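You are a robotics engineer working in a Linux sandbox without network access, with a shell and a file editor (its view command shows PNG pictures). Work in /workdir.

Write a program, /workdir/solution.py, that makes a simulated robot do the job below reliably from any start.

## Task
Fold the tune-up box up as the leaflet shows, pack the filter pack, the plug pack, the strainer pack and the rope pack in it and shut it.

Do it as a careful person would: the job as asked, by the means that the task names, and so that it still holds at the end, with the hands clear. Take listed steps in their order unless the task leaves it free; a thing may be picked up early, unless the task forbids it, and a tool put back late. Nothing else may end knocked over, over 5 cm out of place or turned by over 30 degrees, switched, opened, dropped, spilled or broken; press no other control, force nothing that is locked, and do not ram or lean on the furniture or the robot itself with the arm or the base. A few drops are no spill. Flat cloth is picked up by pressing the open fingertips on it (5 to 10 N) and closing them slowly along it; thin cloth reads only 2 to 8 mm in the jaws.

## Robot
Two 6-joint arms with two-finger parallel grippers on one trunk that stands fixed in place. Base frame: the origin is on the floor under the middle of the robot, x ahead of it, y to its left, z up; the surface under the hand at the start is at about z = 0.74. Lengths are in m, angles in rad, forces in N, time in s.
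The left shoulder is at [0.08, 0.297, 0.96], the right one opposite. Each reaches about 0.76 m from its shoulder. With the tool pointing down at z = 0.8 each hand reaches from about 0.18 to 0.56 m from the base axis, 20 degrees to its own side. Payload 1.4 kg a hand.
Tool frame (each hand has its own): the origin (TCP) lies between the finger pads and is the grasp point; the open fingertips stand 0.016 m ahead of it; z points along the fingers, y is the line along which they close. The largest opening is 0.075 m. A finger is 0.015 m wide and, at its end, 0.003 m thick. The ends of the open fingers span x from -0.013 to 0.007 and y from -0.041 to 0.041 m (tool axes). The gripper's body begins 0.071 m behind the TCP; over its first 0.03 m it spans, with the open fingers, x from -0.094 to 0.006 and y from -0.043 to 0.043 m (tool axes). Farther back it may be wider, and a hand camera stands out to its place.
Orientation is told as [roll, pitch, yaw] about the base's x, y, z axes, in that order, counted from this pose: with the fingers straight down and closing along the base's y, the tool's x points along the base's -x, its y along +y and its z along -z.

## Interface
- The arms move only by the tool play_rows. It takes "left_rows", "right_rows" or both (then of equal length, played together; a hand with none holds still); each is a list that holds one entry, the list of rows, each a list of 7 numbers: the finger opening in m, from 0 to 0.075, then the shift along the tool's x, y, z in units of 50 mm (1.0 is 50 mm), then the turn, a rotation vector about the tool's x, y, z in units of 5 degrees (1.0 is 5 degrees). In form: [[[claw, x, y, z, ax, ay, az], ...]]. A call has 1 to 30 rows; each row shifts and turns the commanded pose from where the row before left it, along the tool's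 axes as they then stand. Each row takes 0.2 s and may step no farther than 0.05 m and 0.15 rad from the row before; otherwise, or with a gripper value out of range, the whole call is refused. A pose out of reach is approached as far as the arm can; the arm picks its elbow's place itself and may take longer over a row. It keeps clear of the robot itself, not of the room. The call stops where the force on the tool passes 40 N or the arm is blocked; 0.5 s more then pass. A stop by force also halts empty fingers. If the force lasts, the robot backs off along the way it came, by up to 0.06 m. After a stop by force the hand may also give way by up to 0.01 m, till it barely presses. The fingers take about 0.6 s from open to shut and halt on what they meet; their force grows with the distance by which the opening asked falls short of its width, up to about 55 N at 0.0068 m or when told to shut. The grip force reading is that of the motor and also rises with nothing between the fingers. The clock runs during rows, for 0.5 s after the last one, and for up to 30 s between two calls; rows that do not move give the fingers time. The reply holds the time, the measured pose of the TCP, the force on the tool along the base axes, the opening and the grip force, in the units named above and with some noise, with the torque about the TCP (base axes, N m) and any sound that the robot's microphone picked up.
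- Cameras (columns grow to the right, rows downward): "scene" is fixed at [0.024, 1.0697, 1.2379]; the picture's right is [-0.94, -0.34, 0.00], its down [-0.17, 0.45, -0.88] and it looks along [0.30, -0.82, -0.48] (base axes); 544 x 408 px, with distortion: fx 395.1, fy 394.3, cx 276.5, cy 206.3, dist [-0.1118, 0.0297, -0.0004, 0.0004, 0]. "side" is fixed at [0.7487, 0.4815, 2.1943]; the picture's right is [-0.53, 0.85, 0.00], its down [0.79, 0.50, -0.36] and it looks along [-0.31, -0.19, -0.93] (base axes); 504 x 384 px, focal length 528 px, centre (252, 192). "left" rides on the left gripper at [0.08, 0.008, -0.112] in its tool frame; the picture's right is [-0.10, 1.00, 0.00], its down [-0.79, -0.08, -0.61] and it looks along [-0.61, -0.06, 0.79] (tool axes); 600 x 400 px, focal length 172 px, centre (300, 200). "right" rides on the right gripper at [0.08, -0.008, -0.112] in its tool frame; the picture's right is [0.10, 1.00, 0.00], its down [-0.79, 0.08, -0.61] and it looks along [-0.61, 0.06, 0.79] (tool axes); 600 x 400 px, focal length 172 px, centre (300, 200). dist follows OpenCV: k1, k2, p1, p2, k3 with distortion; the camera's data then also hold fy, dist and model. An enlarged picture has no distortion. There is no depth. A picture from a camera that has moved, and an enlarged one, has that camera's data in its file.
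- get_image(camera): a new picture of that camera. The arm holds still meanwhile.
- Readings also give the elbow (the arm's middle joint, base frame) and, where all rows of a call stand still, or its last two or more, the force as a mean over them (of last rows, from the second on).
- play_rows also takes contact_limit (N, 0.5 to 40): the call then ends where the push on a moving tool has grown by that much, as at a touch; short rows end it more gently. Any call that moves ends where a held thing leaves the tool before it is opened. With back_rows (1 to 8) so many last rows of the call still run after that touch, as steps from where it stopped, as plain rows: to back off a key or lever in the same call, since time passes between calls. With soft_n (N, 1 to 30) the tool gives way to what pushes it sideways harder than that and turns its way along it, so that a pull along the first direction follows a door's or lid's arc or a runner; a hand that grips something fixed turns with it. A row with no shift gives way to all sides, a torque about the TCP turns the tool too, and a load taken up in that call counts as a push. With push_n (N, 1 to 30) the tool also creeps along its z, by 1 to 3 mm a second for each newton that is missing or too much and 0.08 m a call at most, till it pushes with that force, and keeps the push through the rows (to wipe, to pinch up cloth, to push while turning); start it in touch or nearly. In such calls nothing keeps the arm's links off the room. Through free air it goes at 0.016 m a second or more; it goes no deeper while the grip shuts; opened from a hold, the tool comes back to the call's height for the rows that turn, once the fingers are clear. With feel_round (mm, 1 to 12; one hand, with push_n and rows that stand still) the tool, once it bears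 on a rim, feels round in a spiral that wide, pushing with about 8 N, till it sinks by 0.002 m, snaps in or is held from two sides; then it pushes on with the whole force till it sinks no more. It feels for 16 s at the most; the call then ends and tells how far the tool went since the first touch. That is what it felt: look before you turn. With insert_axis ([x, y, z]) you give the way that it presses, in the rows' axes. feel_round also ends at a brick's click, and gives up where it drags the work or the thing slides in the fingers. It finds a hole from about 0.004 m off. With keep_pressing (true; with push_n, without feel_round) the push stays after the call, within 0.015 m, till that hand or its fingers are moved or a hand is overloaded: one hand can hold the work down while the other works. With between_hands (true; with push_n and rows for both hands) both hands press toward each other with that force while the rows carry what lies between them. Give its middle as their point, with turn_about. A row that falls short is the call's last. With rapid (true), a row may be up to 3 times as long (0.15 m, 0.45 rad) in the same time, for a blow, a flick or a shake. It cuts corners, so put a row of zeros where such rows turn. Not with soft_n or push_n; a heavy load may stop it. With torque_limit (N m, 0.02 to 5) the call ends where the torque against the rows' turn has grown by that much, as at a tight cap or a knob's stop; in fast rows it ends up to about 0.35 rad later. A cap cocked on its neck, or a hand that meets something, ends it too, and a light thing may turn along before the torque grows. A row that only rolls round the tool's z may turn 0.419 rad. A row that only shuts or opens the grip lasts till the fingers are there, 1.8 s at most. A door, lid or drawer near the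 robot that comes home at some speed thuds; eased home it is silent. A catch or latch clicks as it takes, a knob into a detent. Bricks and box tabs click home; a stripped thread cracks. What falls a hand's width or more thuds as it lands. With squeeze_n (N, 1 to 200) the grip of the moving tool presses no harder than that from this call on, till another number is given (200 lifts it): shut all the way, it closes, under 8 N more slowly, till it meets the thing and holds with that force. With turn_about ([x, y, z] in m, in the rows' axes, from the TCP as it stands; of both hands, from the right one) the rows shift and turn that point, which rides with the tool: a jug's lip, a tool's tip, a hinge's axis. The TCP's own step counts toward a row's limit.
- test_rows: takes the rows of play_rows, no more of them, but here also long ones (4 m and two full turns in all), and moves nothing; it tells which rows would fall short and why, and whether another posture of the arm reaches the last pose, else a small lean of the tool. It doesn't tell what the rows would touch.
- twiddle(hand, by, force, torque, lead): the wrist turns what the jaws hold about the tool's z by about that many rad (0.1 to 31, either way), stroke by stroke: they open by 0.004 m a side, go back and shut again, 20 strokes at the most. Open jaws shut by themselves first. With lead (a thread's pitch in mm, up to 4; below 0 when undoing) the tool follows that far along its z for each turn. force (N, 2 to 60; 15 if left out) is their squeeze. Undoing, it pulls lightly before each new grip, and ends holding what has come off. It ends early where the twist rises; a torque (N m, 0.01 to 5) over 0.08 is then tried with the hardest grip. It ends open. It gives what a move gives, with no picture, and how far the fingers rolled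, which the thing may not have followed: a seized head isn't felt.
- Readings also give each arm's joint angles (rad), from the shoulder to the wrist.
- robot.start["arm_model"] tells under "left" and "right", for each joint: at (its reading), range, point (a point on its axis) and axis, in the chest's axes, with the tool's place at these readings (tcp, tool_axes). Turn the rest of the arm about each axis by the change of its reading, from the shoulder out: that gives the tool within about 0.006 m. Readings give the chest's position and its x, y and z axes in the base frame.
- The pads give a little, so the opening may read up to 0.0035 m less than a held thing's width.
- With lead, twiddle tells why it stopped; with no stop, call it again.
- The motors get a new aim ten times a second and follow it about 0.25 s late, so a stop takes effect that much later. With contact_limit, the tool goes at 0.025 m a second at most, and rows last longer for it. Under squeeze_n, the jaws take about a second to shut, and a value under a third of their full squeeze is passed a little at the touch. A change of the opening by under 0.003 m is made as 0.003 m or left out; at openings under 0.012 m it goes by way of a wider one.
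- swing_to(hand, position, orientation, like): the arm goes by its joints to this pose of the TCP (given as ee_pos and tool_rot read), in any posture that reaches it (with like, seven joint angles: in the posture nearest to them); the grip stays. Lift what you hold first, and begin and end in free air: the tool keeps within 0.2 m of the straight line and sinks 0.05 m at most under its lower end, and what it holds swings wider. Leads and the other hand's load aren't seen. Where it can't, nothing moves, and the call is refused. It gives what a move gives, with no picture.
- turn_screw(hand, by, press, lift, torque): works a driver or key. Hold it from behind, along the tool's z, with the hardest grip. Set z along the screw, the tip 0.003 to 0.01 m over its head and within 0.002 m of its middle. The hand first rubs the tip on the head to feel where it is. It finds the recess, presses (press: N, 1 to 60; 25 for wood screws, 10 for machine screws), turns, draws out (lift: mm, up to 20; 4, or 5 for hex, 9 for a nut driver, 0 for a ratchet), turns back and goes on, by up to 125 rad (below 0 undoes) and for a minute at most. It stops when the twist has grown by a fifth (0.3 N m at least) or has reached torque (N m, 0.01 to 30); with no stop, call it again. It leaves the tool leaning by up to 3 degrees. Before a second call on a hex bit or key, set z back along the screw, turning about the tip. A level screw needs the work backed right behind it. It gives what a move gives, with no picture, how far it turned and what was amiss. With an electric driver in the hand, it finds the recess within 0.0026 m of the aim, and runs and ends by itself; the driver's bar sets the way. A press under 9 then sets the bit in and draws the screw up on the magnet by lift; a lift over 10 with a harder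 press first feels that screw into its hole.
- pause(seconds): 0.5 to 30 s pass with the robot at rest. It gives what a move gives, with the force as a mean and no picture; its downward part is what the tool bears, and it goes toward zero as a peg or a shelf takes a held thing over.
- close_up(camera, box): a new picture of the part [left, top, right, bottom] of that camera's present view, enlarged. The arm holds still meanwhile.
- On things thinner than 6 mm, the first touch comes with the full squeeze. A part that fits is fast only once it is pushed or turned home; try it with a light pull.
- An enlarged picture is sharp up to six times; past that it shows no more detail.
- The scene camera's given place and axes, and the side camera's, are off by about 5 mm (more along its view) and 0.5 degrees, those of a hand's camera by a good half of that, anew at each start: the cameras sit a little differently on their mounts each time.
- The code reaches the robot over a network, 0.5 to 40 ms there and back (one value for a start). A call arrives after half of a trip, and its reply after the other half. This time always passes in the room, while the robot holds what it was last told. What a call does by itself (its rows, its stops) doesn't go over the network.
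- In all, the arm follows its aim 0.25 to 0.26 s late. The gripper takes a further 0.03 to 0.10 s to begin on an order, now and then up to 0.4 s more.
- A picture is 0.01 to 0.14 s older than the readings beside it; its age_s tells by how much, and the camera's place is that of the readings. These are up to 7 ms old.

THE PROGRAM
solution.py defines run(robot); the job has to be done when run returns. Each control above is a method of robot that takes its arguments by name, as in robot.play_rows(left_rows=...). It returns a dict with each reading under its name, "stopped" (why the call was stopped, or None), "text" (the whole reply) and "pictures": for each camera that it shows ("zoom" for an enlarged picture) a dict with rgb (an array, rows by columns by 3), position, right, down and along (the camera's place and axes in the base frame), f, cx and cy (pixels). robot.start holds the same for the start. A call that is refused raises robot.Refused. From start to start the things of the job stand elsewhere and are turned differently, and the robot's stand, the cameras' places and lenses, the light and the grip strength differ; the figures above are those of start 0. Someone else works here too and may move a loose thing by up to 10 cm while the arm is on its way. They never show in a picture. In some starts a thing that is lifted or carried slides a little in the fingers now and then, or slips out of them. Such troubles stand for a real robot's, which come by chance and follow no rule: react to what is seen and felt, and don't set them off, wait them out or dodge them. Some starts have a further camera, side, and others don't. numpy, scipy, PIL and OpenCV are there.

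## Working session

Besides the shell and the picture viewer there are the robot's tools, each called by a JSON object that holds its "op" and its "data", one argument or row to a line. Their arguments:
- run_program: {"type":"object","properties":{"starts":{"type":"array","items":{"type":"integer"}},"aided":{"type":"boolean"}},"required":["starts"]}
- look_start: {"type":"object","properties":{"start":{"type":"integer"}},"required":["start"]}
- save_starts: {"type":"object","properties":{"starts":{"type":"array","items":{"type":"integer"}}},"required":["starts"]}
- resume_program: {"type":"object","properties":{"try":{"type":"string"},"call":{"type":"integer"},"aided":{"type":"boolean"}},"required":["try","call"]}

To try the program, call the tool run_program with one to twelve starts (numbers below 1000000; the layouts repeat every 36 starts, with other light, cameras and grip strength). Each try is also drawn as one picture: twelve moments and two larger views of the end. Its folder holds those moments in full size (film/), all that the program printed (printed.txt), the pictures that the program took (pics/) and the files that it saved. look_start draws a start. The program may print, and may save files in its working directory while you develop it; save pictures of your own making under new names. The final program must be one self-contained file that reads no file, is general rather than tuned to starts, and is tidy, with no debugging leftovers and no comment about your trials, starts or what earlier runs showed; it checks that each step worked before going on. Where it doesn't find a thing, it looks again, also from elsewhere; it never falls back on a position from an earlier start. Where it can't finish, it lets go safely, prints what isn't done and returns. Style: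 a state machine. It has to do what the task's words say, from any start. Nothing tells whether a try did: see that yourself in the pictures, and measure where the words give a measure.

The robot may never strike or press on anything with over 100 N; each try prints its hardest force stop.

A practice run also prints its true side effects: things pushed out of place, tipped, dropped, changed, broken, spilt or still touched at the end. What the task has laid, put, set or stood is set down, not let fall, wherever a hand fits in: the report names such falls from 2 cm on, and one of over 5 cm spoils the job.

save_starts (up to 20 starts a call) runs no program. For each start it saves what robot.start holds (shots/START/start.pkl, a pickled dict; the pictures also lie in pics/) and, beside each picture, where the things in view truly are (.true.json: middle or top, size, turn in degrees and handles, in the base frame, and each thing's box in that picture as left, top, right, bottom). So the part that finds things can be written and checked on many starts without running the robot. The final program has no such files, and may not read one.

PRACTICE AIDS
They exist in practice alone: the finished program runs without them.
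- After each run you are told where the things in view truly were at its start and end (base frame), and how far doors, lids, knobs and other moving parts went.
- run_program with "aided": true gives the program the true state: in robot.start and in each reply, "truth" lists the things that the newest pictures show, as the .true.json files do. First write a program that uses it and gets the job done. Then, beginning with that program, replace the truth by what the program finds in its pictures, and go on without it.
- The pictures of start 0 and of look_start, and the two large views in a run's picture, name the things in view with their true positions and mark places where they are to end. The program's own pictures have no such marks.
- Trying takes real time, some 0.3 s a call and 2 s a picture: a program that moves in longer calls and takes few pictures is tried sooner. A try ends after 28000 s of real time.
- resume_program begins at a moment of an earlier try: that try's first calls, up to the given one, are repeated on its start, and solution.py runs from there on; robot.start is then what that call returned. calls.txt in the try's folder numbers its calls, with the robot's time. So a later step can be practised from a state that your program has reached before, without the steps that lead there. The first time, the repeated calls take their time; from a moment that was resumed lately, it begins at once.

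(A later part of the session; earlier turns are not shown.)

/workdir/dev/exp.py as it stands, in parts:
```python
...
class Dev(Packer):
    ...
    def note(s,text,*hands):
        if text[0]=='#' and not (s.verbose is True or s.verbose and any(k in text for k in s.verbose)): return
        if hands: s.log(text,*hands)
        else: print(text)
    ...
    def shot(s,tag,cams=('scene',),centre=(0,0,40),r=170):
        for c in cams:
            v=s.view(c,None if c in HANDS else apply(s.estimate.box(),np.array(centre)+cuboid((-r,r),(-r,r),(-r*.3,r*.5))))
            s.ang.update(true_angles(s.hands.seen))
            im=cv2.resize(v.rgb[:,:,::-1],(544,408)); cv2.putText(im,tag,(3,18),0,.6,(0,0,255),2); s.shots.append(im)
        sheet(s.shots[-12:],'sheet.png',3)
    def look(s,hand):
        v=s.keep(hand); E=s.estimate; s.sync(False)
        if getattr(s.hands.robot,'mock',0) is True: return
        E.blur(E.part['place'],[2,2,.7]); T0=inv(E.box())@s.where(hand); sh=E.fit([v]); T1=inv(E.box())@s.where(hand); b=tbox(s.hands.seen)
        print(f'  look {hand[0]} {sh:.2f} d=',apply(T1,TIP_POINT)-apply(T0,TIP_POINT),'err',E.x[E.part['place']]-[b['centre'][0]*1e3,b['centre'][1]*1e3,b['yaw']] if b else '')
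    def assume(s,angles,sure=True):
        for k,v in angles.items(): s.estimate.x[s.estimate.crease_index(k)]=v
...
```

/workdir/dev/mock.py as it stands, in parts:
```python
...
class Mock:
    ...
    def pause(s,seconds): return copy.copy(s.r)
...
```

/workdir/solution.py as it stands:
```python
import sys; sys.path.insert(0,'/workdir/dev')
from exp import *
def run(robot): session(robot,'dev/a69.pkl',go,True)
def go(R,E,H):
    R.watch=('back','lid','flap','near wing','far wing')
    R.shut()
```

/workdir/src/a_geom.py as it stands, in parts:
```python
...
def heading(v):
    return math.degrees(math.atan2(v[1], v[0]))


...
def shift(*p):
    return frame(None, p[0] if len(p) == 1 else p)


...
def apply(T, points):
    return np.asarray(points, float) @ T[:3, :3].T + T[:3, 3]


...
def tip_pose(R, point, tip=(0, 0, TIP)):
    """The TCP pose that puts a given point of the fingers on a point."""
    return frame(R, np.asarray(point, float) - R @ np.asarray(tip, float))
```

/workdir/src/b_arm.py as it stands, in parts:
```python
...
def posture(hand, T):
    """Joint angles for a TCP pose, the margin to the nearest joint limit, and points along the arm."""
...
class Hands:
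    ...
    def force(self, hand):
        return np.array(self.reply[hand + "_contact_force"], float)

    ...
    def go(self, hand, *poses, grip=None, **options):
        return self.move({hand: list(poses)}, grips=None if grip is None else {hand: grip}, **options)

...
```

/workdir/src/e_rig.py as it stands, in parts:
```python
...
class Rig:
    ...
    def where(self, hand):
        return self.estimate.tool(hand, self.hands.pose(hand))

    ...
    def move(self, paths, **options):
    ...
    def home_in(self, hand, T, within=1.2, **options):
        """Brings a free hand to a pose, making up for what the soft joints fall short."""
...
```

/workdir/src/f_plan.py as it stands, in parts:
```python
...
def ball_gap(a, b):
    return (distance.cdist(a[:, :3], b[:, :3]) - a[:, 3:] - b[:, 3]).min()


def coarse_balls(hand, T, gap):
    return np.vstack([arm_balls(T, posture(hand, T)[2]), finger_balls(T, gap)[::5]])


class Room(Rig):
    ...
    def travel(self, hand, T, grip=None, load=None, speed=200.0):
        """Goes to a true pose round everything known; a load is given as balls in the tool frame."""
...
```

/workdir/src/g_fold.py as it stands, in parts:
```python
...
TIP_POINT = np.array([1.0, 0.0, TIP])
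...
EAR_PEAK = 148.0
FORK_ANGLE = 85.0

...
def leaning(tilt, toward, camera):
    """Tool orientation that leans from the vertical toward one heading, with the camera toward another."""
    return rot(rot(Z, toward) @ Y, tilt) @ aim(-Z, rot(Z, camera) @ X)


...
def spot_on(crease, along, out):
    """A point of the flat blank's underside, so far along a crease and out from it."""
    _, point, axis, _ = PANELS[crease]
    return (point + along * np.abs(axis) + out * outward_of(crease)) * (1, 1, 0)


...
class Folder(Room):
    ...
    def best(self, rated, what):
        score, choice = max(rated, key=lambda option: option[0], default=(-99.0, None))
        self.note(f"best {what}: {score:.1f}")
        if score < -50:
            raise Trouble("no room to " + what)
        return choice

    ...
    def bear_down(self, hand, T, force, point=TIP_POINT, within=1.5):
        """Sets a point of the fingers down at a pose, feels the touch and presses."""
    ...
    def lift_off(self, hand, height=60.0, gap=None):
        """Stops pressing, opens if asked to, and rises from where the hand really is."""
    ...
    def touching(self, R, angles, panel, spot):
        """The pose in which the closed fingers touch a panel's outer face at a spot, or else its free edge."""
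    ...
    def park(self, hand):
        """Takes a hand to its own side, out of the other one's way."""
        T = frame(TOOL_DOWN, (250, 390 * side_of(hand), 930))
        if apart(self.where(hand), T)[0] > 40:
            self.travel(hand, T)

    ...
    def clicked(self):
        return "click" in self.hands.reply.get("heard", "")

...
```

{"op": "resume_program", "data": {
  "try": "069_start21",
  "call": 1245,
  "aided": true
}}

```text
start 21: the program ran to its end; ended at 2318 s after 31 calls; force stops 0; side effects: kit box lid is still touched; picture: runs/070_start21/film.png
truly, at the start (base frame, m): tune-up box middle [0.462, 0.039, 0.741], turned -1.0 degrees; filter pack middle [0.372, -0.276, 0.753], turned 173.0 degrees; tune-up box inside top [0.462, 0.041, 0.743], turned -1.0 degrees; plug pack middle [0.489, -0.223, 0.752], turned 16.0 degrees; strainer pack middle [0.621, -0.353, 0.754], turned 8.0 degrees; rope pack middle [0.631, -0.236, 0.752], turned -141.0 degrees; tune-up box left side middle [0.339, 0.042, 0.741], turned to 0.0 degrees (shut 90.0, open 0.0); tune-up box left front ear middle [0.337, -0.071, 0.741], turned to -0.0 degrees (shut 90.0, open 0.0); tune-up box left back ear middle [0.341, 0.154, 0.741], turned to 0.0 degrees (shut 90.0, open 0.0); tune-up box front wall middle [0.46, -0.074, 0.741], turned to -0.0 degrees (shut 90.0, open 0.0); tune-up box back wall middle [0.464, 0.153, 0.741], turned to -0.0 degrees (shut 90.0, open 0.0); tune-up box wall top middle [0.459, -0.104, 0.741], turned to -0.0 degrees (shut 90.0, open 0.0); tune-up box left lid wing middle [0.354, 0.266, 0.741], turned to 0.0 degrees (shut 90.0, open 0.0); tune-up box inner wall middle [0.459, -0.133, 0.741], turned to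 -0.0 degrees (shut 90.0, open 0.0); tune-up box lid middle [0.466, 0.261, 0.741], turned to 0.0 degrees (shut 90.0, open 0.0); tune-up box right side middle [0.585, 0.037, 0.741], turned to 0.0 degrees (shut 90.0, open 0.0)
truly, at the end (base frame, m): tune-up box middle [0.4, -0.122, 0.741], turned -2.0 degrees; filter pack middle [0.364, -0.16, 0.756], turned -180.0 degrees; tune-up box inside top [0.401, -0.12, 0.743], turned -2.0 degrees; plug pack middle [0.355, -0.081, 0.755], turned -2.0 degrees; strainer pack middle [0.456, -0.157, 0.758], turned 88.0 degrees; rope pack middle [0.447, -0.086, 0.755], turned 179.0 degrees; tune-up box lid middle [0.403, -0.039, 0.876], turned to 5.9 degrees (shut 90.0, open 0.0); tune-up box left lid wing middle [0.311, -0.057, 0.878], turned to 92.6 degrees (shut 90.0, open 0.0); tune-up box back wall middle [0.403, -0.034, 0.768], turned to 88.0 degrees (shut 90.0, open 0.0); tune-up box left back ear middle [0.336, -0.036, 0.768], turned to 89.5 degrees (shut 90.0, open 0.0); tune-up box lid flap middle [0.402, -0.067, 0.956], turned to 89.1 degrees (shut 90.0, open 0.0); tune-up box right lid wing middle [0.494, -0.062, 0.878], turned to 91.5 degrees (shut 90.0, open 0.0); tune-up box right back ear middle [0.471, -0.04, 0.769], turned to 89.5 degrees (shut 90.0, open 0.0); tune-up box left side middle [0.304, -0.119, 0.768], turned to 90.3 degrees (shut 90.0, open 0.0); tune-up box wall top middle [0.398, -0.205, 0.795], turned to 78.6 degrees (shut 90.0, open 0.0); tune-up box right side middle [0.497, -0.125, 0.768], turned to 88.8 degrees (shut 90.0, open 0.0)
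truly, parts that move: tune-up box left side turns from 90 (shut) to 0 (open) degrees: 0 at the start, 0 to 90.5 on the way, 90.3 at the end; tune-up box left front ear turns from 90 (shut) to 0 (open) degrees: -0 at the start, -0 to 89.6 on the way, 89.6 at the end; tune-up box left back ear turns from 90 (shut) to 0 (open) degrees: 0 at the start, 0 to 90 on the way, 89.5 at the end; tune-up box front wall turns from 90 (shut) to 0 (open) degrees: -0 at the start, -0 to 90.2 on the way, 89.6 at the end; tune-up box back wall turns from 90 (shut) to 0 (open) degrees: -0 at the start, -0 to 90.5 on the way, 88 at the end; tune-up box wall top turns from 90 (shut) to 0 (open) degrees: -0 at the start, -0 to 80.3 on the way, 78.6 at the end; tune-up box left lid wing turns from 90 (shut) to 0 (open) degrees: 0 at the start, 0 to 92.6 on the way, 92.6 at the end; tune-up box inner wall turns from 90 (shut) to 0 (open) degrees: -0 at the start, -0 to 100.5 on the way, 100.5 at the end
best shut the lid: 10.0
left [-0.  -0.5 -0.9] cam [-0.9  0.4 -0.2] u -30; right [ 0.   0.6 -0.8] cam [-1.  0. -0.] u 0
  look r 0.88 d= [5.2 7.9 2.7] err [-5.3 -5.4 -0.3]
2264s gripped F=90 R=80 I=100 B=36 T=89 nS=90 nFE=90 nBE=87 fS=89 fBE=84 box=396,25,-1 | r 31,-84,36 F=3,2,2 g=9.1/24N
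  look l 0.83 d= [-5.9 -9.2  1.5] err [-4.1  1.  -0. ]
2273s held L:13.1 T:89.1 nW:92.6 fW:91.5  box=396,19,0 | l -31,52,185 F=-1,1,-1 g=0.0/36N
2282s down B:89.6 L:7.0 T:89.1 nW:92.6 fW:91.5  box=401,-104,0 | l -29,-37,111 F=0,1,1 g=0.0/36N
  look r 0.15 d= [0. 0. 0.] err [ -9.1 130.   -1. ]
2284s ready B:89.6 L:7.0 T:89.1 nW:92.6 fW:91.5  box=401,-104,0 | r 1,-76,102 F=-1,0,1 g=0.0/39N
2285s tuck 67 100 B:89.6 L:7.0 T:89.1 nW:92.6 fW:91.5  box=401,-104,0 | l -29,-37,111 F=-1,1,1 g=0.0/36N | r 0,-70,99 F=-1,-1,0 g=0.0/39N
2286s tuck 69 122 B:90.0 L:6.9 T:89.1 nW:92.6 fW:91.5  box=401,-104,0 | l -29,-38,108 F=-1,0,2 g=0.0/36N | r 0,-65,92 F=0,-1,1 g=0.0/39N
2288s tuck 74 122 B:90.5 L:8.5 T:89.1 nW:92.6 fW:91.5  box=401,-104,0 | l -30,-42,97 F=-1,2,1 g=0.0/36N | r 0,-67,79 F=1,0,2 g=0.0/38N
2289s tuck 78 118 B:90.5 L:10.0 T:89.1 nW:92.6 fW:91.5  box=401,-104,0 | l -29,-45,89 F=0,1,2 g=0.0/36N | r 1,-69,68 F=-1,0,2 g=0.0/39N
2290s away B:90.5 L:9.9 T:89.1 nW:92.6 fW:91.5  box=401,-105,0 | l -29,-45,89 F=-1,1,1 g=0.0/36N
2291s press 82 B:90.5 L:10.5 T:89.1 nW:92.6 fW:91.5  box=401,-107,0 | l -30,-47,79 F=0,2,1 g=0.0/36N
2292s press 86 B:90.5 L:10.1 T:89.1 nW:92.6 fW:91.5  box=401,-111,0 | l -30,-48,71 F=0,3,1 g=0.0/37N
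2294s press 90 B:89.8 L:7.0 T:89.1 nW:92.6 fW:91.5  box=400,-121,-1 | l -29,-49,61 F=1,2,0 g=0.0/36N
2295s press 93 B:90.3 L:6.8 T:89.1 nW:92.6 fW:91.5  box=400,-121,-1 | l -30,-49,55 F=1,1,0 g=0.0/36N
2296s press 96 B:90.4 L:6.9 T:89.1 nW:92.6 fW:91.5  box=400,-121,-1 | l -30,-49,48 F=0,0,1 g=0.0/36N
2298s off B:88.0 L:5.9 T:89.1 nW:92.6 fW:91.5  box=400,-122,-2 | l -30,-48,111 F=1,0,-2 g=0.0/36N
2318s later B:88.0 L:5.9 T:89.1 nW:92.6 fW:91.5  box=400,-122,-2 | l -30,-48,112 F=1,0,-1 g=0.0/36N
```

```bash
cd /workdir; cat > src/h_shut.py <<'E'
from g_fold import *


# ---------------------------------------------------------------- shutting the lid

LID_SPOT = 135.0
RIDGE_TOP = (-82.5, 56.0)
TUCK = ((67, 100), (69, 122), (74, 122), (78, 118))         # lid and flap angles while the flap goes in
FRONT_WALL = ["front", "ridge", "inner", "near front ear", "far front ear"]


class Closer(Folder):
    def lid_pose(self, way, lid, back=90.0):
        R, u = way
        return self.touching(R, {"back": back, "lid": lid}, "lid", spot_on("lid", u, LID_SPOT))

    def flap_pose(self, way, lid, flap):
        R, u = way
        return self.touching(R, {"back": 90, "lid": lid, "flap": flap}, "flap", spot_on("flap", u, 20))

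    def ridge_pose(self, way):
        R, u = way
        return tip_pose(R, apply(self.estimate.box(), (u, *RIDGE_TOP)), TIP_POINT)

    def plan_shutting(self):
        """How the left hand pushes the lid, and how the right one holds the front wall and then tucks the flap in."""
        angles, yaw = self.estimate.angles(), heading(self.estimate.box()[:, 0])
        stages = [(angles["lid"], angles["back"]), (angles["lid"], 90), (90, 90), (TUCK[-1][0], 90)]
        blocks = [self.blocks({"lid": lid, "back": back}) for lid, back in stages]
        pushes, tucks = [], []
        for u, tilt, aside, camera in itertools.product((-30, 0), (30, 40), (-30, 0, 30), range(0, 360, 30)):
            way = leaning(tilt, yaw + 90 + aside, camera), u
            if posture("left", self.lid_pose(way, 90))[1] > 5:
                poses = [self.lid_pose(way, *stage) for stage in stages]
                ease = self.ease("left", poses, 0, ["lid", "flap"], blocks)
                pushes.append((ease, 0.05 * abs(u) + 0.03 * abs(aside), coarse_balls("left", poses[-1], 0), way))
        for u, tilt, camera in itertools.product((-30, 0, 30), (35, 45), (165, 180, 195, 210)):
            way = leaning(tilt, yaw - 90, yaw + camera), u
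            poses = [self.flap_pose(way, *TUCK[-1]), self.flap_pose(way, *TUCK[0]) @ shift(0, 0, -30), self.ridge_pose(way)]
            ease = self.ease("right", poses, 0, ["flap", "lid", *FRONT_WALL], blocks[-1])
            tucks.append((ease, 0.05 * abs(u) + 0.1 * abs(camera - 180), coarse_balls("right", poses[0], 0), way))
        rooms = [(min(a[0], b[0], ball_gap(a[2], b[2]) - ARMS_APART), a, b) for a in pushes for b in tucks]
        return self.best([(room - a[1] - b[1], (a[3], b[3])) for room, a, b in rooms if room >= 0], "shut the lid")

    def shut(self):
        push, tuck = self.plan_shutting()
        self.note(f"left {push[0][:, 2]} cam {push[0][:, 0]} u {push[1]}; right {tuck[0][:, 2]} cam {tuck[0][:, 0]} u {tuck[1]}")
        self.park("left")
        self.travel("right", shift(0, 0, 35) @ self.ridge_pose(tuck), grip=0)
        self.look("right")
        self.bear_down("right", self.ridge_pose(tuck), 10)
        self.note("holding", "right")
        angles = self.estimate.angles()
        self.travel("left", self.lid_pose(push, angles["lid"], angles["back"] - 9) @ shift(0, 0, -30), grip=0)
        self.look("left")
        angles = self.estimate.angles()
        self.go("left", *[self.lid_pose(push, angles["lid"], back) for back in np.linspace(angles["back"] - 9, 90, 7)],
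                *[self.lid_pose(push, lid) for lid in np.linspace(angles["lid"], TUCK[0][0], 8)[1:]], speed=70, settle=1)
        self.home_in("left", self.lid_pose(push, TUCK[0][0]), within=2)
        self.L("down", "left")
        self.assume({"back": 90, "lid": TUCK[0][0]})
        self.go("right", shift(0, 0, 4) @ self.where("right") @ shift(0, 0, -25),
                self.flap_pose(tuck, TUCK[0][0], 90) @ shift(0, 0, -30), speed=80, settle=1)
        self.look("right")
        self.home_in("right", self.flap_pose(tuck, TUCK[0][0], 80), within=2)
        self.L("ready", "right")
        for lid, flap in TUCK:
            self.move({"left": [self.lid_pose(push, lid)], "right": [self.flap_pose(tuck, lid, flap)]}, speed=25, settle=1)
            self.L(f"tuck {lid} {flap}", "left", "right")
        self.shot("tucked", centre=(0, -40, 60), r=130)
        self.go("right", self.where("right") @ shift(0, 0, -50), speed=80)
        self.L("away", "left")
        for lid in (82, 86, 90, 93, 96):
            self.go("left", self.lid_pose(push, lid), speed=25, settle=1)
            self.L(f"press {lid}", "left")
            if self.clicked() or self.hands.force("left")[2] > 15:
                break
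        self.shot("shut", centre=(0, -40, 60), r=130)
        self.lift_off("left")
        self.L("off", "left")
        self.hands.pause(20)
        self.L("later", "left")
        self.shot("end", centre=(0, -40, 60), r=130)
E
sed -i 's/^FORK_ANGLE = 85.0/FORK_ANGLE = 85.0\nARMS_APART = 20.0/' src/g_fold.py; python3 dev/mock.py | head -4
```

```text
best shut the lid: 13.5
left [-0.  -0.5 -0.9] cam [-0.5  0.8 -0.4] u -30; right [ 0.   0.7 -0.7] cam [-1.  0.  0.] u 0
4s holding  | r -2,-91,42 F=0,0,0 g=3.0/0N
8s down   | l -30,-37,109 F=0,0,0 g=3.0/0N
```

{"op": "resume_program", "data": {
  "try": "069_start21",
  "call": 1245,
  "aided": true
}}

```text
start 21: the program ran to its end; ended at 2313 s after 31 calls; force stops 0; side effects: kit box flap is still touched; picture: runs/071_start21/film.png
truly, at the start (base frame, m): tune-up box middle [0.462, 0.039, 0.741], turned -1.0 degrees; filter pack middle [0.372, -0.276, 0.753], turned 173.0 degrees; tune-up box inside top [0.462, 0.041, 0.743], turned -1.0 degrees; plug pack middle [0.489, -0.223, 0.752], turned 16.0 degrees; strainer pack middle [0.621, -0.353, 0.754], turned 8.0 degrees; rope pack middle [0.631, -0.236, 0.752], turned -141.0 degrees; tune-up box left side middle [0.339, 0.042, 0.741], turned to 0.0 degrees (shut 90.0, open 0.0); tune-up box left front ear middle [0.337, -0.071, 0.741], turned to -0.0 degrees (shut 90.0, open 0.0); tune-up box left back ear middle [0.341, 0.154, 0.741], turned to 0.0 degrees (shut 90.0, open 0.0); tune-up box front wall middle [0.46, -0.074, 0.741], turned to -0.0 degrees (shut 90.0, open 0.0); tune-up box back wall middle [0.464, 0.153, 0.741], turned to -0.0 degrees (shut 90.0, open 0.0); tune-up box wall top middle [0.459, -0.104, 0.741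], turned to -0.0 degrees (shut 90.0, open 0.0); tune-up box left lid wing middle [0.354, 0.266, 0.741], turned to 0.0 degrees (shut 90.0, open 0.0); tune-up box inner wall middle [0.459, -0.133, 0.741], turned to -0.0 degrees (shut 90.0, open 0.0); tune-up box lid middle [0.466, 0.261, 0.741], turned to 0.0 degrees (shut 90.0, open 0.0); tune-up box right side middle [0.585, 0.037, 0.741], turned to 0.0 degrees (shut 90.0, open 0.0)
truly, at the end (base frame, m): tune-up box middle [0.396, 0.021, 0.741], turned 0.0 degrees; filter pack middle [0.36, -0.012, 0.756], turned -180.0 degrees; tune-up box inside top [0.396, 0.023, 0.743], turned 0.0 degrees; plug pack middle [0.35, 0.062, 0.755], turned -1.0 degrees; strainer pack middle [0.452, -0.012, 0.758], turned 90.0 degrees; rope pack middle [0.441, 0.058, 0.755], turned -179.0 degrees; tune-up box lid flap middle [0.396, -0.032, 0.869], turned to 90.3 degrees (shut 90.0, open 0.0); tune-up box wall top middle [0.396, -0.062, 0.795], turned to 80.2 degrees (shut 90.0, open 0.0); tune-up box front wall middle [0.396, -0.065, 0.768], turned to 89.6 degrees (shut 90.0, open 0.0); tune-up box inner wall middle [0.396, -0.058, 0.77], turned to 98.9 degrees (shut 90.0, open 0.0); tune-up box lid middle [0.396, 0.047, 0.841], turned to 61.7 degrees (shut 90.0, open 0.0); tune-up box left lid wing middle [0.305, 0.032, 0.826], turned to 93.0 degrees (shut 90.0, open 0.0); tune-up box right lid wing middle [0.487, 0.033, 0.826], turned to 91.5 degrees (shut 90.0, open 0.0); tune-up box left side middle [0.299, 0.021, 0.768], turned to 90.1 degrees (shut 90.0, open 0.0); tune-up box right side middle [0.493, 0.022, 0.768], turned to 88.7 degrees (shut 90.0, open 0.0); tune-up box left back ear middle [0.328, 0.105, 0.768], turned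 to 89.3 degrees (shut 90.0, open 0.0)
truly, parts that move: tune-up box left side turns from 90 (shut) to 0 (open) degrees: 0 at the start, 0 to 90.4 on the way, 90.1 at the end; tune-up box left front ear turns from 90 (shut) to 0 (open) degrees: -0 at the start, -0 to -0 on the way, -0 at the end; tune-up box left back ear turns from 90 (shut) to 0 (open) degrees: 0 at the start, 0 to 110.9 on the way, 89.3 at the end; tune-up box front wall turns from 90 (shut) to 0 (open) degrees: -0 at the start, -0 to 90.3 on the way, 89.6 at the end; tune-up box back wall turns from 90 (shut) to 0 (open) degrees: -0 at the start, -0 to 91.3 on the way, 90.6 at the end; tune-up box wall top turns from 90 (shut) to 0 (open) degrees: -0 at the start, -0 to 80.3 on the way, 80.2 at the end; tune-up box left lid wing turns from 90 (shut) to 0 (open) degrees: 0 at the start, 0 to 93 on the way, 93 at the end; tune-up box inner wall turns from 90 (shut) to 0 (open) degrees: -0 at the start, -0 to 98.9 on the way, 98.9 at the end
best shut the lid: 13.5
left [-0.  -0.5 -0.9] cam [-0.5  0.8 -0.4] u -30; right [ 0.   0.7 -0.7] cam [-1.  0.  0.] u 0
  look r 0.72 d= [-1.   0.4 -0.7] err [-1.8 -0.4  0. ]
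2265s holding F=90 R=80 I=99 B=36 T=89 nS=90 nBE=87 nW=93 fS=89 fBE=84 box=396,29,0 | r -1,-79,55 F=2,-1,8 g=0.0/36N
  look l 0.71 d= [-1.6 -2.4  1. ] err [-1.3 -1.3 -0.1]
2279s down L:67.9 T:89.1 nW:92.6 fW:91.5  box=395,29,0 | l -30,-37,109 F=1,1,2 g=0.0/36N
  look r 0.93 d= [ 1.  -0.5 -0.7] err [-1.3 -0.9  0.1]
2283s ready B:90.5 L:67.9 T:89.1 nW:92.6 fW:91.5  box=395,29,0 | r -1,-76,101 F=4,0,-1 g=0.0/36N
2284s tuck 67 100 L:68.2 T:92.9 nW:92.6 fW:91.5  box=395,29,0 | l -29,-37,109 F=0,1,1 g=0.0/37N | r -1,-72,98 F=-2,-2,2 g=0.0/36N
2285s tuck 69 122 L:73.6 T:101.1 nW:92.6 fW:91.5  box=395,29,0 | l -29,-39,105 F=-1,1,1 g=0.0/36N | r -1,-68,90 F=0,-1,1 g=0.0/37N
2286s tuck 74 122 L:74.5 T:108.6 nW:92.6 fW:91.5  box=395,29,0 | l -29,-45,97 F=-1,3,5 g=0.0/36N | r -1,-70,76 F=0,-2,1 g=0.0/36N
2288s tuck 78 118 L:74.1 T:108.9 nW:92.6 fW:91.5  box=395,29,0 | l -30,-46,94 F=-2,6,16 g=0.0/37N | r 0,-72,65 F=0,0,2 g=0.0/36N
2289s away B:90.6 L:74.1 T:97.4 nW:92.7 fW:91.5  box=395,29,0 | l -30,-46,94 F=-1,6,15 g=0.0/36N
2290s press 82 B:91.3 L:74.0 T:98.3 nW:92.8 fW:91.5  box=396,24,0 | l -30,-51,91 F=0,8,26 g=0.0/36N
2292s off L:61.8 T:90.3 nW:93.0 fW:91.5  box=396,21,0 | l -28,-53,153 F=0,-1,-1 g=0.0/36N
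2313s later L:61.7 T:90.3 nW:93.0 fW:91.5  box=396,21,0 | l -28,-53,154 F=1,-1,0 g=0.0/36N
```

```bash
cd /workdir; wc -l src/*.py dev/*.py solution.py; cat solution.py; ls runs | tail -5
```

```text
   106 src/a_geom.py
   232 src/b_arm.py
    89 src/c_box.py
   254 src/d_see.py
    85 src/e_rig.py
   141 src/f_plan.py
   498 src/g_fold.py
    83 src/h_shut.py
   120 src/i_pack.py
    29 dev/calfit.py
    18 dev/calfit2.py
    27 dev/calfit3.py
    31 dev/clear_fit.py
    20 dev/clear_fit2.py
    16 dev/clear_fit3.py
   140 dev/exp.py
    28 dev/feas.py
    22 dev/feas2.py
    21 dev/feas3.py
    55 dev/fit0.py
   299 dev/g_fold_v2.py
    17 dev/geo.py
    10 dev/kin_test.py
    22 dev/layouts.py
    36 dev/mock.py
    11 dev/mont.py
   206 dev/old_g_fold.py
    14 dev/rect.py
    13 dev/rect2.py
    12 dev/rect3.py
     8 dev/show.py
    19 dev/stiff.py
    10 dev/summ.py
    12 dev/t1.py
    18 dev/util.py
     6 solution.py
  2728 total
import sys; sys.path.insert(0,'/workdir/dev')
from exp import *
def run(robot): session(robot,'dev/a69.pkl',go,True)
def go(R,E,H):
    R.watch=('back','lid','flap','near wing','far wing')
    R.shut()
067_start21
068_start21
069_start21
070_start21
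071_start21
```

```bash
cd /workdir; cat src/a_geom.py src/b_arm.py
```

```text
import itertools
import math

import cv2
import numpy as np
from scipy import ndimage
from scipy.spatial import distance
from scipy.spatial.transform import Rotation

# Lengths are in mm and angles in degrees everywhere; the robot's units appear only in Robot calls.

X, Y, Z = np.eye(3)
TOOL_DOWN = np.diag([-1.0, 1.0, -1.0])
HANDS = ("left", "right")
TIP = 16.0                      # the fingertips lie this far ahead of the TCP
OPEN = 75.0


class Trouble(Exception):
    """A step did not work."""


def unit(v):
    v = np.asarray(v, float)
    return v / np.linalg.norm(v)


def wrap(angle, period=360.0):
    return (angle + period / 2) % period - period / 2


def sind(a):
    return math.sin(math.radians(a))


def cosd(a):
    return math.cos(math.radians(a))


def heading(v):
    return math.degrees(math.atan2(v[1], v[0]))


def rot(axis, angle):
    x, y, z = unit(axis)
    k = np.array([[0, -z, y], [z, 0, -x], [-y, x, 0]])
    return np.eye(3) + sind(angle) * k + (1 - cosd(angle)) * k @ k


def rotvec(R):
    return np.degrees(Rotation.from_matrix(R).as_rotvec())


def from_rotvec(v):
    return Rotation.from_rotvec(np.radians(v)).as_matrix()


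def frame(R=None, p=(0, 0, 0)):
    T = np.eye(4)
    if R is not None:
        T[:3, :3] = R
    T[:3, 3] = p
    return T


def shift(*p):
    return frame(None, p[0] if len(p) == 1 else p)


def inv(T):
    return frame(T[:3, :3].T, -T[:3, :3].T @ T[:3, 3])


def apply(T, points):
    return np.asarray(points, float) @ T[:3, :3].T + T[:3, 3]


def turn_about(point, axis, angle):
    R = rot(axis, angle)
    return frame(R, point - R @ np.asarray(point, float))


def planar(x, y, yaw, z=0.0):
    return frame(rot(Z, yaw), (x, y, z))


def blend(A, B, s):
    turn = from_rotvec(s * rotvec(A[:3, :3].T @ B[:3, :3]))
    return frame(A[:3, :3] @ turn, (1 - s) * A[:3, 3] + s * B[:3, 3])


def apart(A, B):
    """Distance and angle between two poses."""
    return np.linalg.norm(A[:3, 3] - B[:3, 3]), np.linalg.norm(rotvec(A[:3, :3].T @ B[:3, :3]))


def aim(along, camera_side):
    """Tool orientation with the fingers pointing along one direction and the camera toward another."""
    z = unit(along)
    x = unit(np.asarray(camera_side, float) - z * np.dot(z, camera_side))
    return np.column_stack([x, np.cross(z, x), z])


def tip_pose(R, point, tip=(0, 0, TIP)):
    """The TCP pose that puts a given point of the fingers on a point."""
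    return frame(R, np.asarray(point, float) - R @ np.asarray(tip, float))
from a_geom import *


# ---------------------------------------------------------------- arms

JOINT_LOW = np.array([-148.0, -88.0, 2.0, -88.0, 2.0, -118.0])
JOINT_HIGH = np.array([173.0, 118.0, 175.0, 88.0, 178.0, 118.0])
SHOULDER_Z = 960.0
UPPER_ARM, FOREARM, FOREARM_SLOPE = 264.0, math.hypot(245, 60), math.atan2(60, 245)
WRIST_IN_TOOL = np.array([-44.0, 0.0, -166.3])
JOINT_STIFFNESS = np.array([4.0, 7.0, 5.5, 0.3, 0.3, 0.17])     # N m per degree


def side_of(hand):
    return 1.0 if hand == "left" else -1.0


def arm_base(hand):
    return np.array([60.0, 300.0 * side_of(hand), SHOULDER_Z])


def posture(hand, T):
    """Joint angles for a TCP pose, the margin to the nearest joint limit, and points along the arm."""
    s = side_of(hand)
    wrist = apply(T, WRIST_IN_TOOL)
    d = wrist - arm_base(hand)
    yaw = heading(d)
    plane = rot(Z, yaw)
    R = plane.T @ T[:3, :3]
    pitch = math.atan2(-R[0, 2], -R[2, 2])
    roll = math.degrees(math.asin(max(-1.0, min(1.0, R[1, 2]))))
    rest = (rot(Y, math.degrees(pitch)) @ rot(X, roll)).T @ R @ TOOL_DOWN
    spin = heading(rest[:, 0])
    r = math.hypot(d[0], d[1]) - 20 + 74 * math.sin(pitch)
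    h = d[2] + 74 * math.cos(pitch)
    span = math.hypot(r, h)
    spare = UPPER_ARM + FOREARM - span
    span = min(max(span, 30.0), UPPER_ARM + FOREARM - 1e-6)
    upper = math.atan2(h, r) + math.acos((UPPER_ARM ** 2 + span ** 2 - FOREARM ** 2) / (2 * UPPER_ARM * span))
    er, eh = UPPER_ARM * math.cos(upper), UPPER_ARM * math.sin(upper)
    fore = math.degrees(FOREARM_SLOPE - math.atan2(h - eh, r - er))
    q2 = 90 - math.degrees(upper)
    q = np.array([-s * yaw, q2, 90 + fore - q2, 90 + math.degrees(pitch) - fore, 90 + s * roll, s * spin])
    margin = min(np.min(q - JOINT_LOW), np.min(JOINT_HIGH - q), spare)
    points = [arm_base(hand) + plane @ (20 + a, 0, b) for a, b in ((0, 0), (er, eh), (r, h))] + [wrist]
    return q, margin, np.array(points)


def true_pose(hand, q, errors=np.zeros(27)):
    """The TCP pose for joint readings, given the arm's errors: 6 joint offsets, then 7 link shifts."""
    s = side_of(hand)
    q = q + errors[:6]
    links = ((rot(Z, -s * q[0]), arm_base(hand)), (rot(Y, q[1]), (20, 0, 0)), (rot(Y, q[2] - 90), (0, 0, 264)),
             (rot(Y, q[3] - 90), (245, 0, 60)), (rot(X, s * (q[4] - 90)), (0, 0, -74)),
             (rot(Z, s * q[5]), (0, 0, 0)), (TOOL_DOWN, (-44, 0, -166.3)))
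    T = np.eye(4)
    for (R, p), off in zip(links, errors[6:].reshape(7, 3)):
        T = T @ frame(R, p + off)
    return T


def joint_give(hand, q, point):
    """How far each joint gives way per newton along x, y and z at a point of the tool."""
    here = apply(true_pose(hand, q), point)
    levers = np.array([apply(true_pose(hand, q + 0.01 * e), point) - here for e in np.eye(6)]) / math.radians(10)
    return levers / JOINT_STIFFNESS[:, None]


def camera_mount(hand):
    s = side_of(hand)
    axes = np.array([[-0.0978 * s, -0.7866, -0.6096], [0.9952, -0.0773 * s, -0.0599 * s], [0, -0.6126, 0.7904]])
    return frame(Rotation.from_matrix(axes).as_matrix(), (79.8, 7.8 * s, -112.0))


def cuboid(xs, ys, zs):
    return np.array([(x, y, z) for x in xs for y in ys for z in zs], float)


def rod(a, b, radius):
    along = unit(np.subtract(b, a))
    across = unit(np.cross(along, X if abs(along[0]) < 0.8 else Y))
    ring = np.array([rot(along, k * 45) @ across for k in range(8)]) * radius * 1.05
    return np.vstack([a + ring, b + ring])


def gripper_parts(hand, gap):
    """Convex pieces of the gripper in the tool frame."""
    levels = ((TIP, -5, 3), (-14, -35, 7.5), (-42, -64, 19), (-52, -100, 23), (-65, -100, 23))
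    parts = []
    for s in (-1, 1):
        rings = [cuboid((x, 7), (s * gap / 2, s * (gap / 2 + t)), (z,)) for z, x, t in levels]
        parts += [np.vstack(pair) for pair in zip(rings, rings[1:])]
    y = 8 * side_of(hand)
    return parts + [cuboid((-97, 7), (-43, 43), (-90, -65)), rod((-44, 0, -90), (-44, 0, -200), 29),
                    cuboid((68, 98), (y - 12, y + 12), (-135, -105)), rod((-20, 0, -122), (75, y, -124), 6)]


def arm_parts(hand, T):
    """Convex pieces of the arm in the base frame."""
    shoulder, elbow, forearm_end, wrist = posture(hand, T)[2]
    outward = unit(np.cross(T[:3, 2], np.cross(Z, wrist - shoulder)))
    return [rod(shoulder, elbow, 42), rod(elbow, forearm_end, 45), rod(forearm_end, wrist, 40),
            rod(wrist, wrist + 72 * outward, 32), rod(forearm_end, wrist + 55 * outward, 32)]


def build_finger_balls():
    """Balls (x, distance from the pad, z, radius) that fill one finger."""
    balls = []
    for depth in (1.5, 6, 11, 17, 24, 31, 39, 48, 58, 70):
        radius = np.interp(depth, (0, 30, 58, 68), (3, 7.5, 19, 23)) / 2
        back = np.interp(depth, (0, 58, 68), (-5, -64, -100)) + radius
        count = math.ceil((7 - radius - back) / max(5, 1.3 * radius)) + 1
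        balls += [(x, radius, TIP - depth, radius) for x in np.linspace(back, 7 - radius, count)]
    return np.array(balls)


FINGER_BALLS = build_finger_balls()
PALM_BALLS = np.array([(x, y, -78, 14) for x in (-84, -64, -44, -24, -6) for y in (-30, -10, 10, 30)]
                      + [(-44, 0, -z, 30) for z in (105, 125, 145, 166)]
                      + [(83, 0, -120, 24), (50, 0, -123, 12), (25, 0, -123, 12), (0, 0, -122, 12)], float)


def finger_balls(T, gap):
    x, y, z, radius = FINGER_BALLS.T
    centres = np.vstack([np.c_[x, s * (gap / 2 + y), z] for s in (-1, 1)])
    return np.c_[apply(T, centres), np.tile(radius, 2)]


def arm_balls(T, joints):
    """Balls (centre, radius) round the gripper's body and the arm, in the base frame."""
    shoulder, elbow, forearm_end, wrist = joints
    outward = unit(np.cross(T[:3, 2], np.cross(Z, wrist - shoulder)))
    arm = [(*forearm_end, 52), (*(wrist + 65 * outward), 38), (*((forearm_end + wrist) / 2 + 58 * outward), 34)]
    arm += [(*(forearm_end + s * (elbow - forearm_end)), 36) for s in (0.2, 0.4, 0.6, 0.8)]
    return np.vstack([np.c_[apply(T, PALM_BALLS[:, :3]), PALM_BALLS[:, 3]], arm])


class Hands:
    """Moves the two tools through absolute poses and keeps track of what they were told."""

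    def __init__(self, robot):
        self.robot = robot
        self.reply = robot.start
        self.told = {h: self.pose(h) for h in HANDS}
        self.grip = {h: OPEN for h in HANDS}

    def pose(self, hand):
        R = Rotation.from_euler("xyz", self.reply[hand + "_tool_rot"]).as_matrix() @ TOOL_DOWN
        return frame(R, 1000 * np.array(self.reply[hand + "_ee_pos"]))

    def force(self, hand):
        return np.array(self.reply[hand + "_contact_force"], float)

    def gap(self, hand):
        return 1000 * self.reply[hand + "_finger_gap"]

    def swing(self, hand, T):
        """Goes by the joints; returns whether the robot found a way."""
        q = np.radians(posture(hand, T)[0])
        try:
            self.reply = self.robot.swing_to(
                hand=hand, position=(T[:3, 3] / 1000).tolist(), like=np.insert(q, 2, 0.0).tolist(),
                orientation=Rotation.from_matrix(T[:3, :3] @ TOOL_DOWN).as_euler("xyz").tolist())
        except self.robot.Refused:
            return False
        self.told[hand] = self.pose(hand) if self.reply["stopped"] else T.copy()
        return not self.reply["stopped"]

    def move(self, paths, speed=150.0, turn=35.0, grips=None, settle=0, **options):
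        """Follows the waypoints {hand: [pose, ...]}, with one opening for all of them or one for each.

        Two hands pass their waypoints together. Returns why the robot stopped early, or None.
        """
        step, twist = min(0.2 * speed, 45.0), min(0.2 * turn, 8.0)
        count = max(1, *(len(p) for p in paths.values()))
        stops, openings = {}, {}
        for h, path in paths.items():
            stops[h] = [self.told[h], *path]
            stops[h] += stops[h][-1:] * (count - len(path))
            wanted = (grips or {}).get(h, self.grip[h])
            openings[h] = [self.grip[h], *wanted] if np.ndim(wanted) else [wanted] * (count + 1)
        marks = []
        for i in range(count):
            legs = [apart(*s[i:i + 2]) for s in stops.values()]
            n = max(1, math.ceil(max(max(d / step, a / twist) for d, a in legs) - 1e-6))
            marks += [(i, (k + 1) / n) for k in range(n)]
        marks += marks[-1:] * settle
        for first in range(0, len(marks), 30):
            tracks, rows = {}, {}
            for h in paths:
                part = marks[first:first + 30]
                tracks[h] = [self.told[h]] + [blend(*stops[h][i:i + 2], s) for i, s in part]
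                widths = [np.clip(np.interp(s, (0, 1), openings[h][i:i + 2]), 0, OPEN) for i, s in part]
                rows[h + "_rows"] = [[self._row(*leg) for leg in zip(widths, tracks[h], tracks[h][1:])]]
                self.grip[h] = float(widths[-1])
            self.reply = self.robot.play_rows(**rows, **options)
            stopped = self.reply["stopped"] or ("out of reach" if "out of reach" in self.reply["text"] else None)
            for h, track in tracks.items():
                self.told[h] = self._told_after(h, track, stopped)
            if stopped:
                return stopped
        return None

    @staticmethod
    def _row(width, A, B):
        step = inv(A) @ B
        return [float(width) / 1000] + (step[:3, 3] / 50).tolist() + (rotvec(step[:3, :3]) / 5).tolist()

    def _told_after(self, hand, track, stopped):
        if not stopped:
            return track[-1]
        here = self.pose(hand)
        if "row's line" not in stopped:
            return here
        fine = [blend(a, b, s) for a, b in zip(track, track[1:]) for s in np.linspace(0, 1, 21)]
        return min(fine, key=lambda T: np.dot(apart(T, here), (1.0, 0.5)))

    def go(self, hand, *poses, grip=None, **options):
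        return self.move({hand: list(poses)}, grips=None if grip is None else {hand: grip}, **options)

    def set_grip(self, hand, width, **options):
        return self.go(hand, grip=width, settle=1, **options)

    def pause(self, seconds):
        self.reply = self.robot.pause(seconds=seconds)

    def picture(self, camera, box=None):
        if box is None:
            self.seen = self.robot.get_image(camera=camera)
        else:
            self.seen = self.robot.close_up(camera=camera, box=[int(round(b)) for b in box])
        return self.seen["pictures"][camera if box is None else "zoom"]
```

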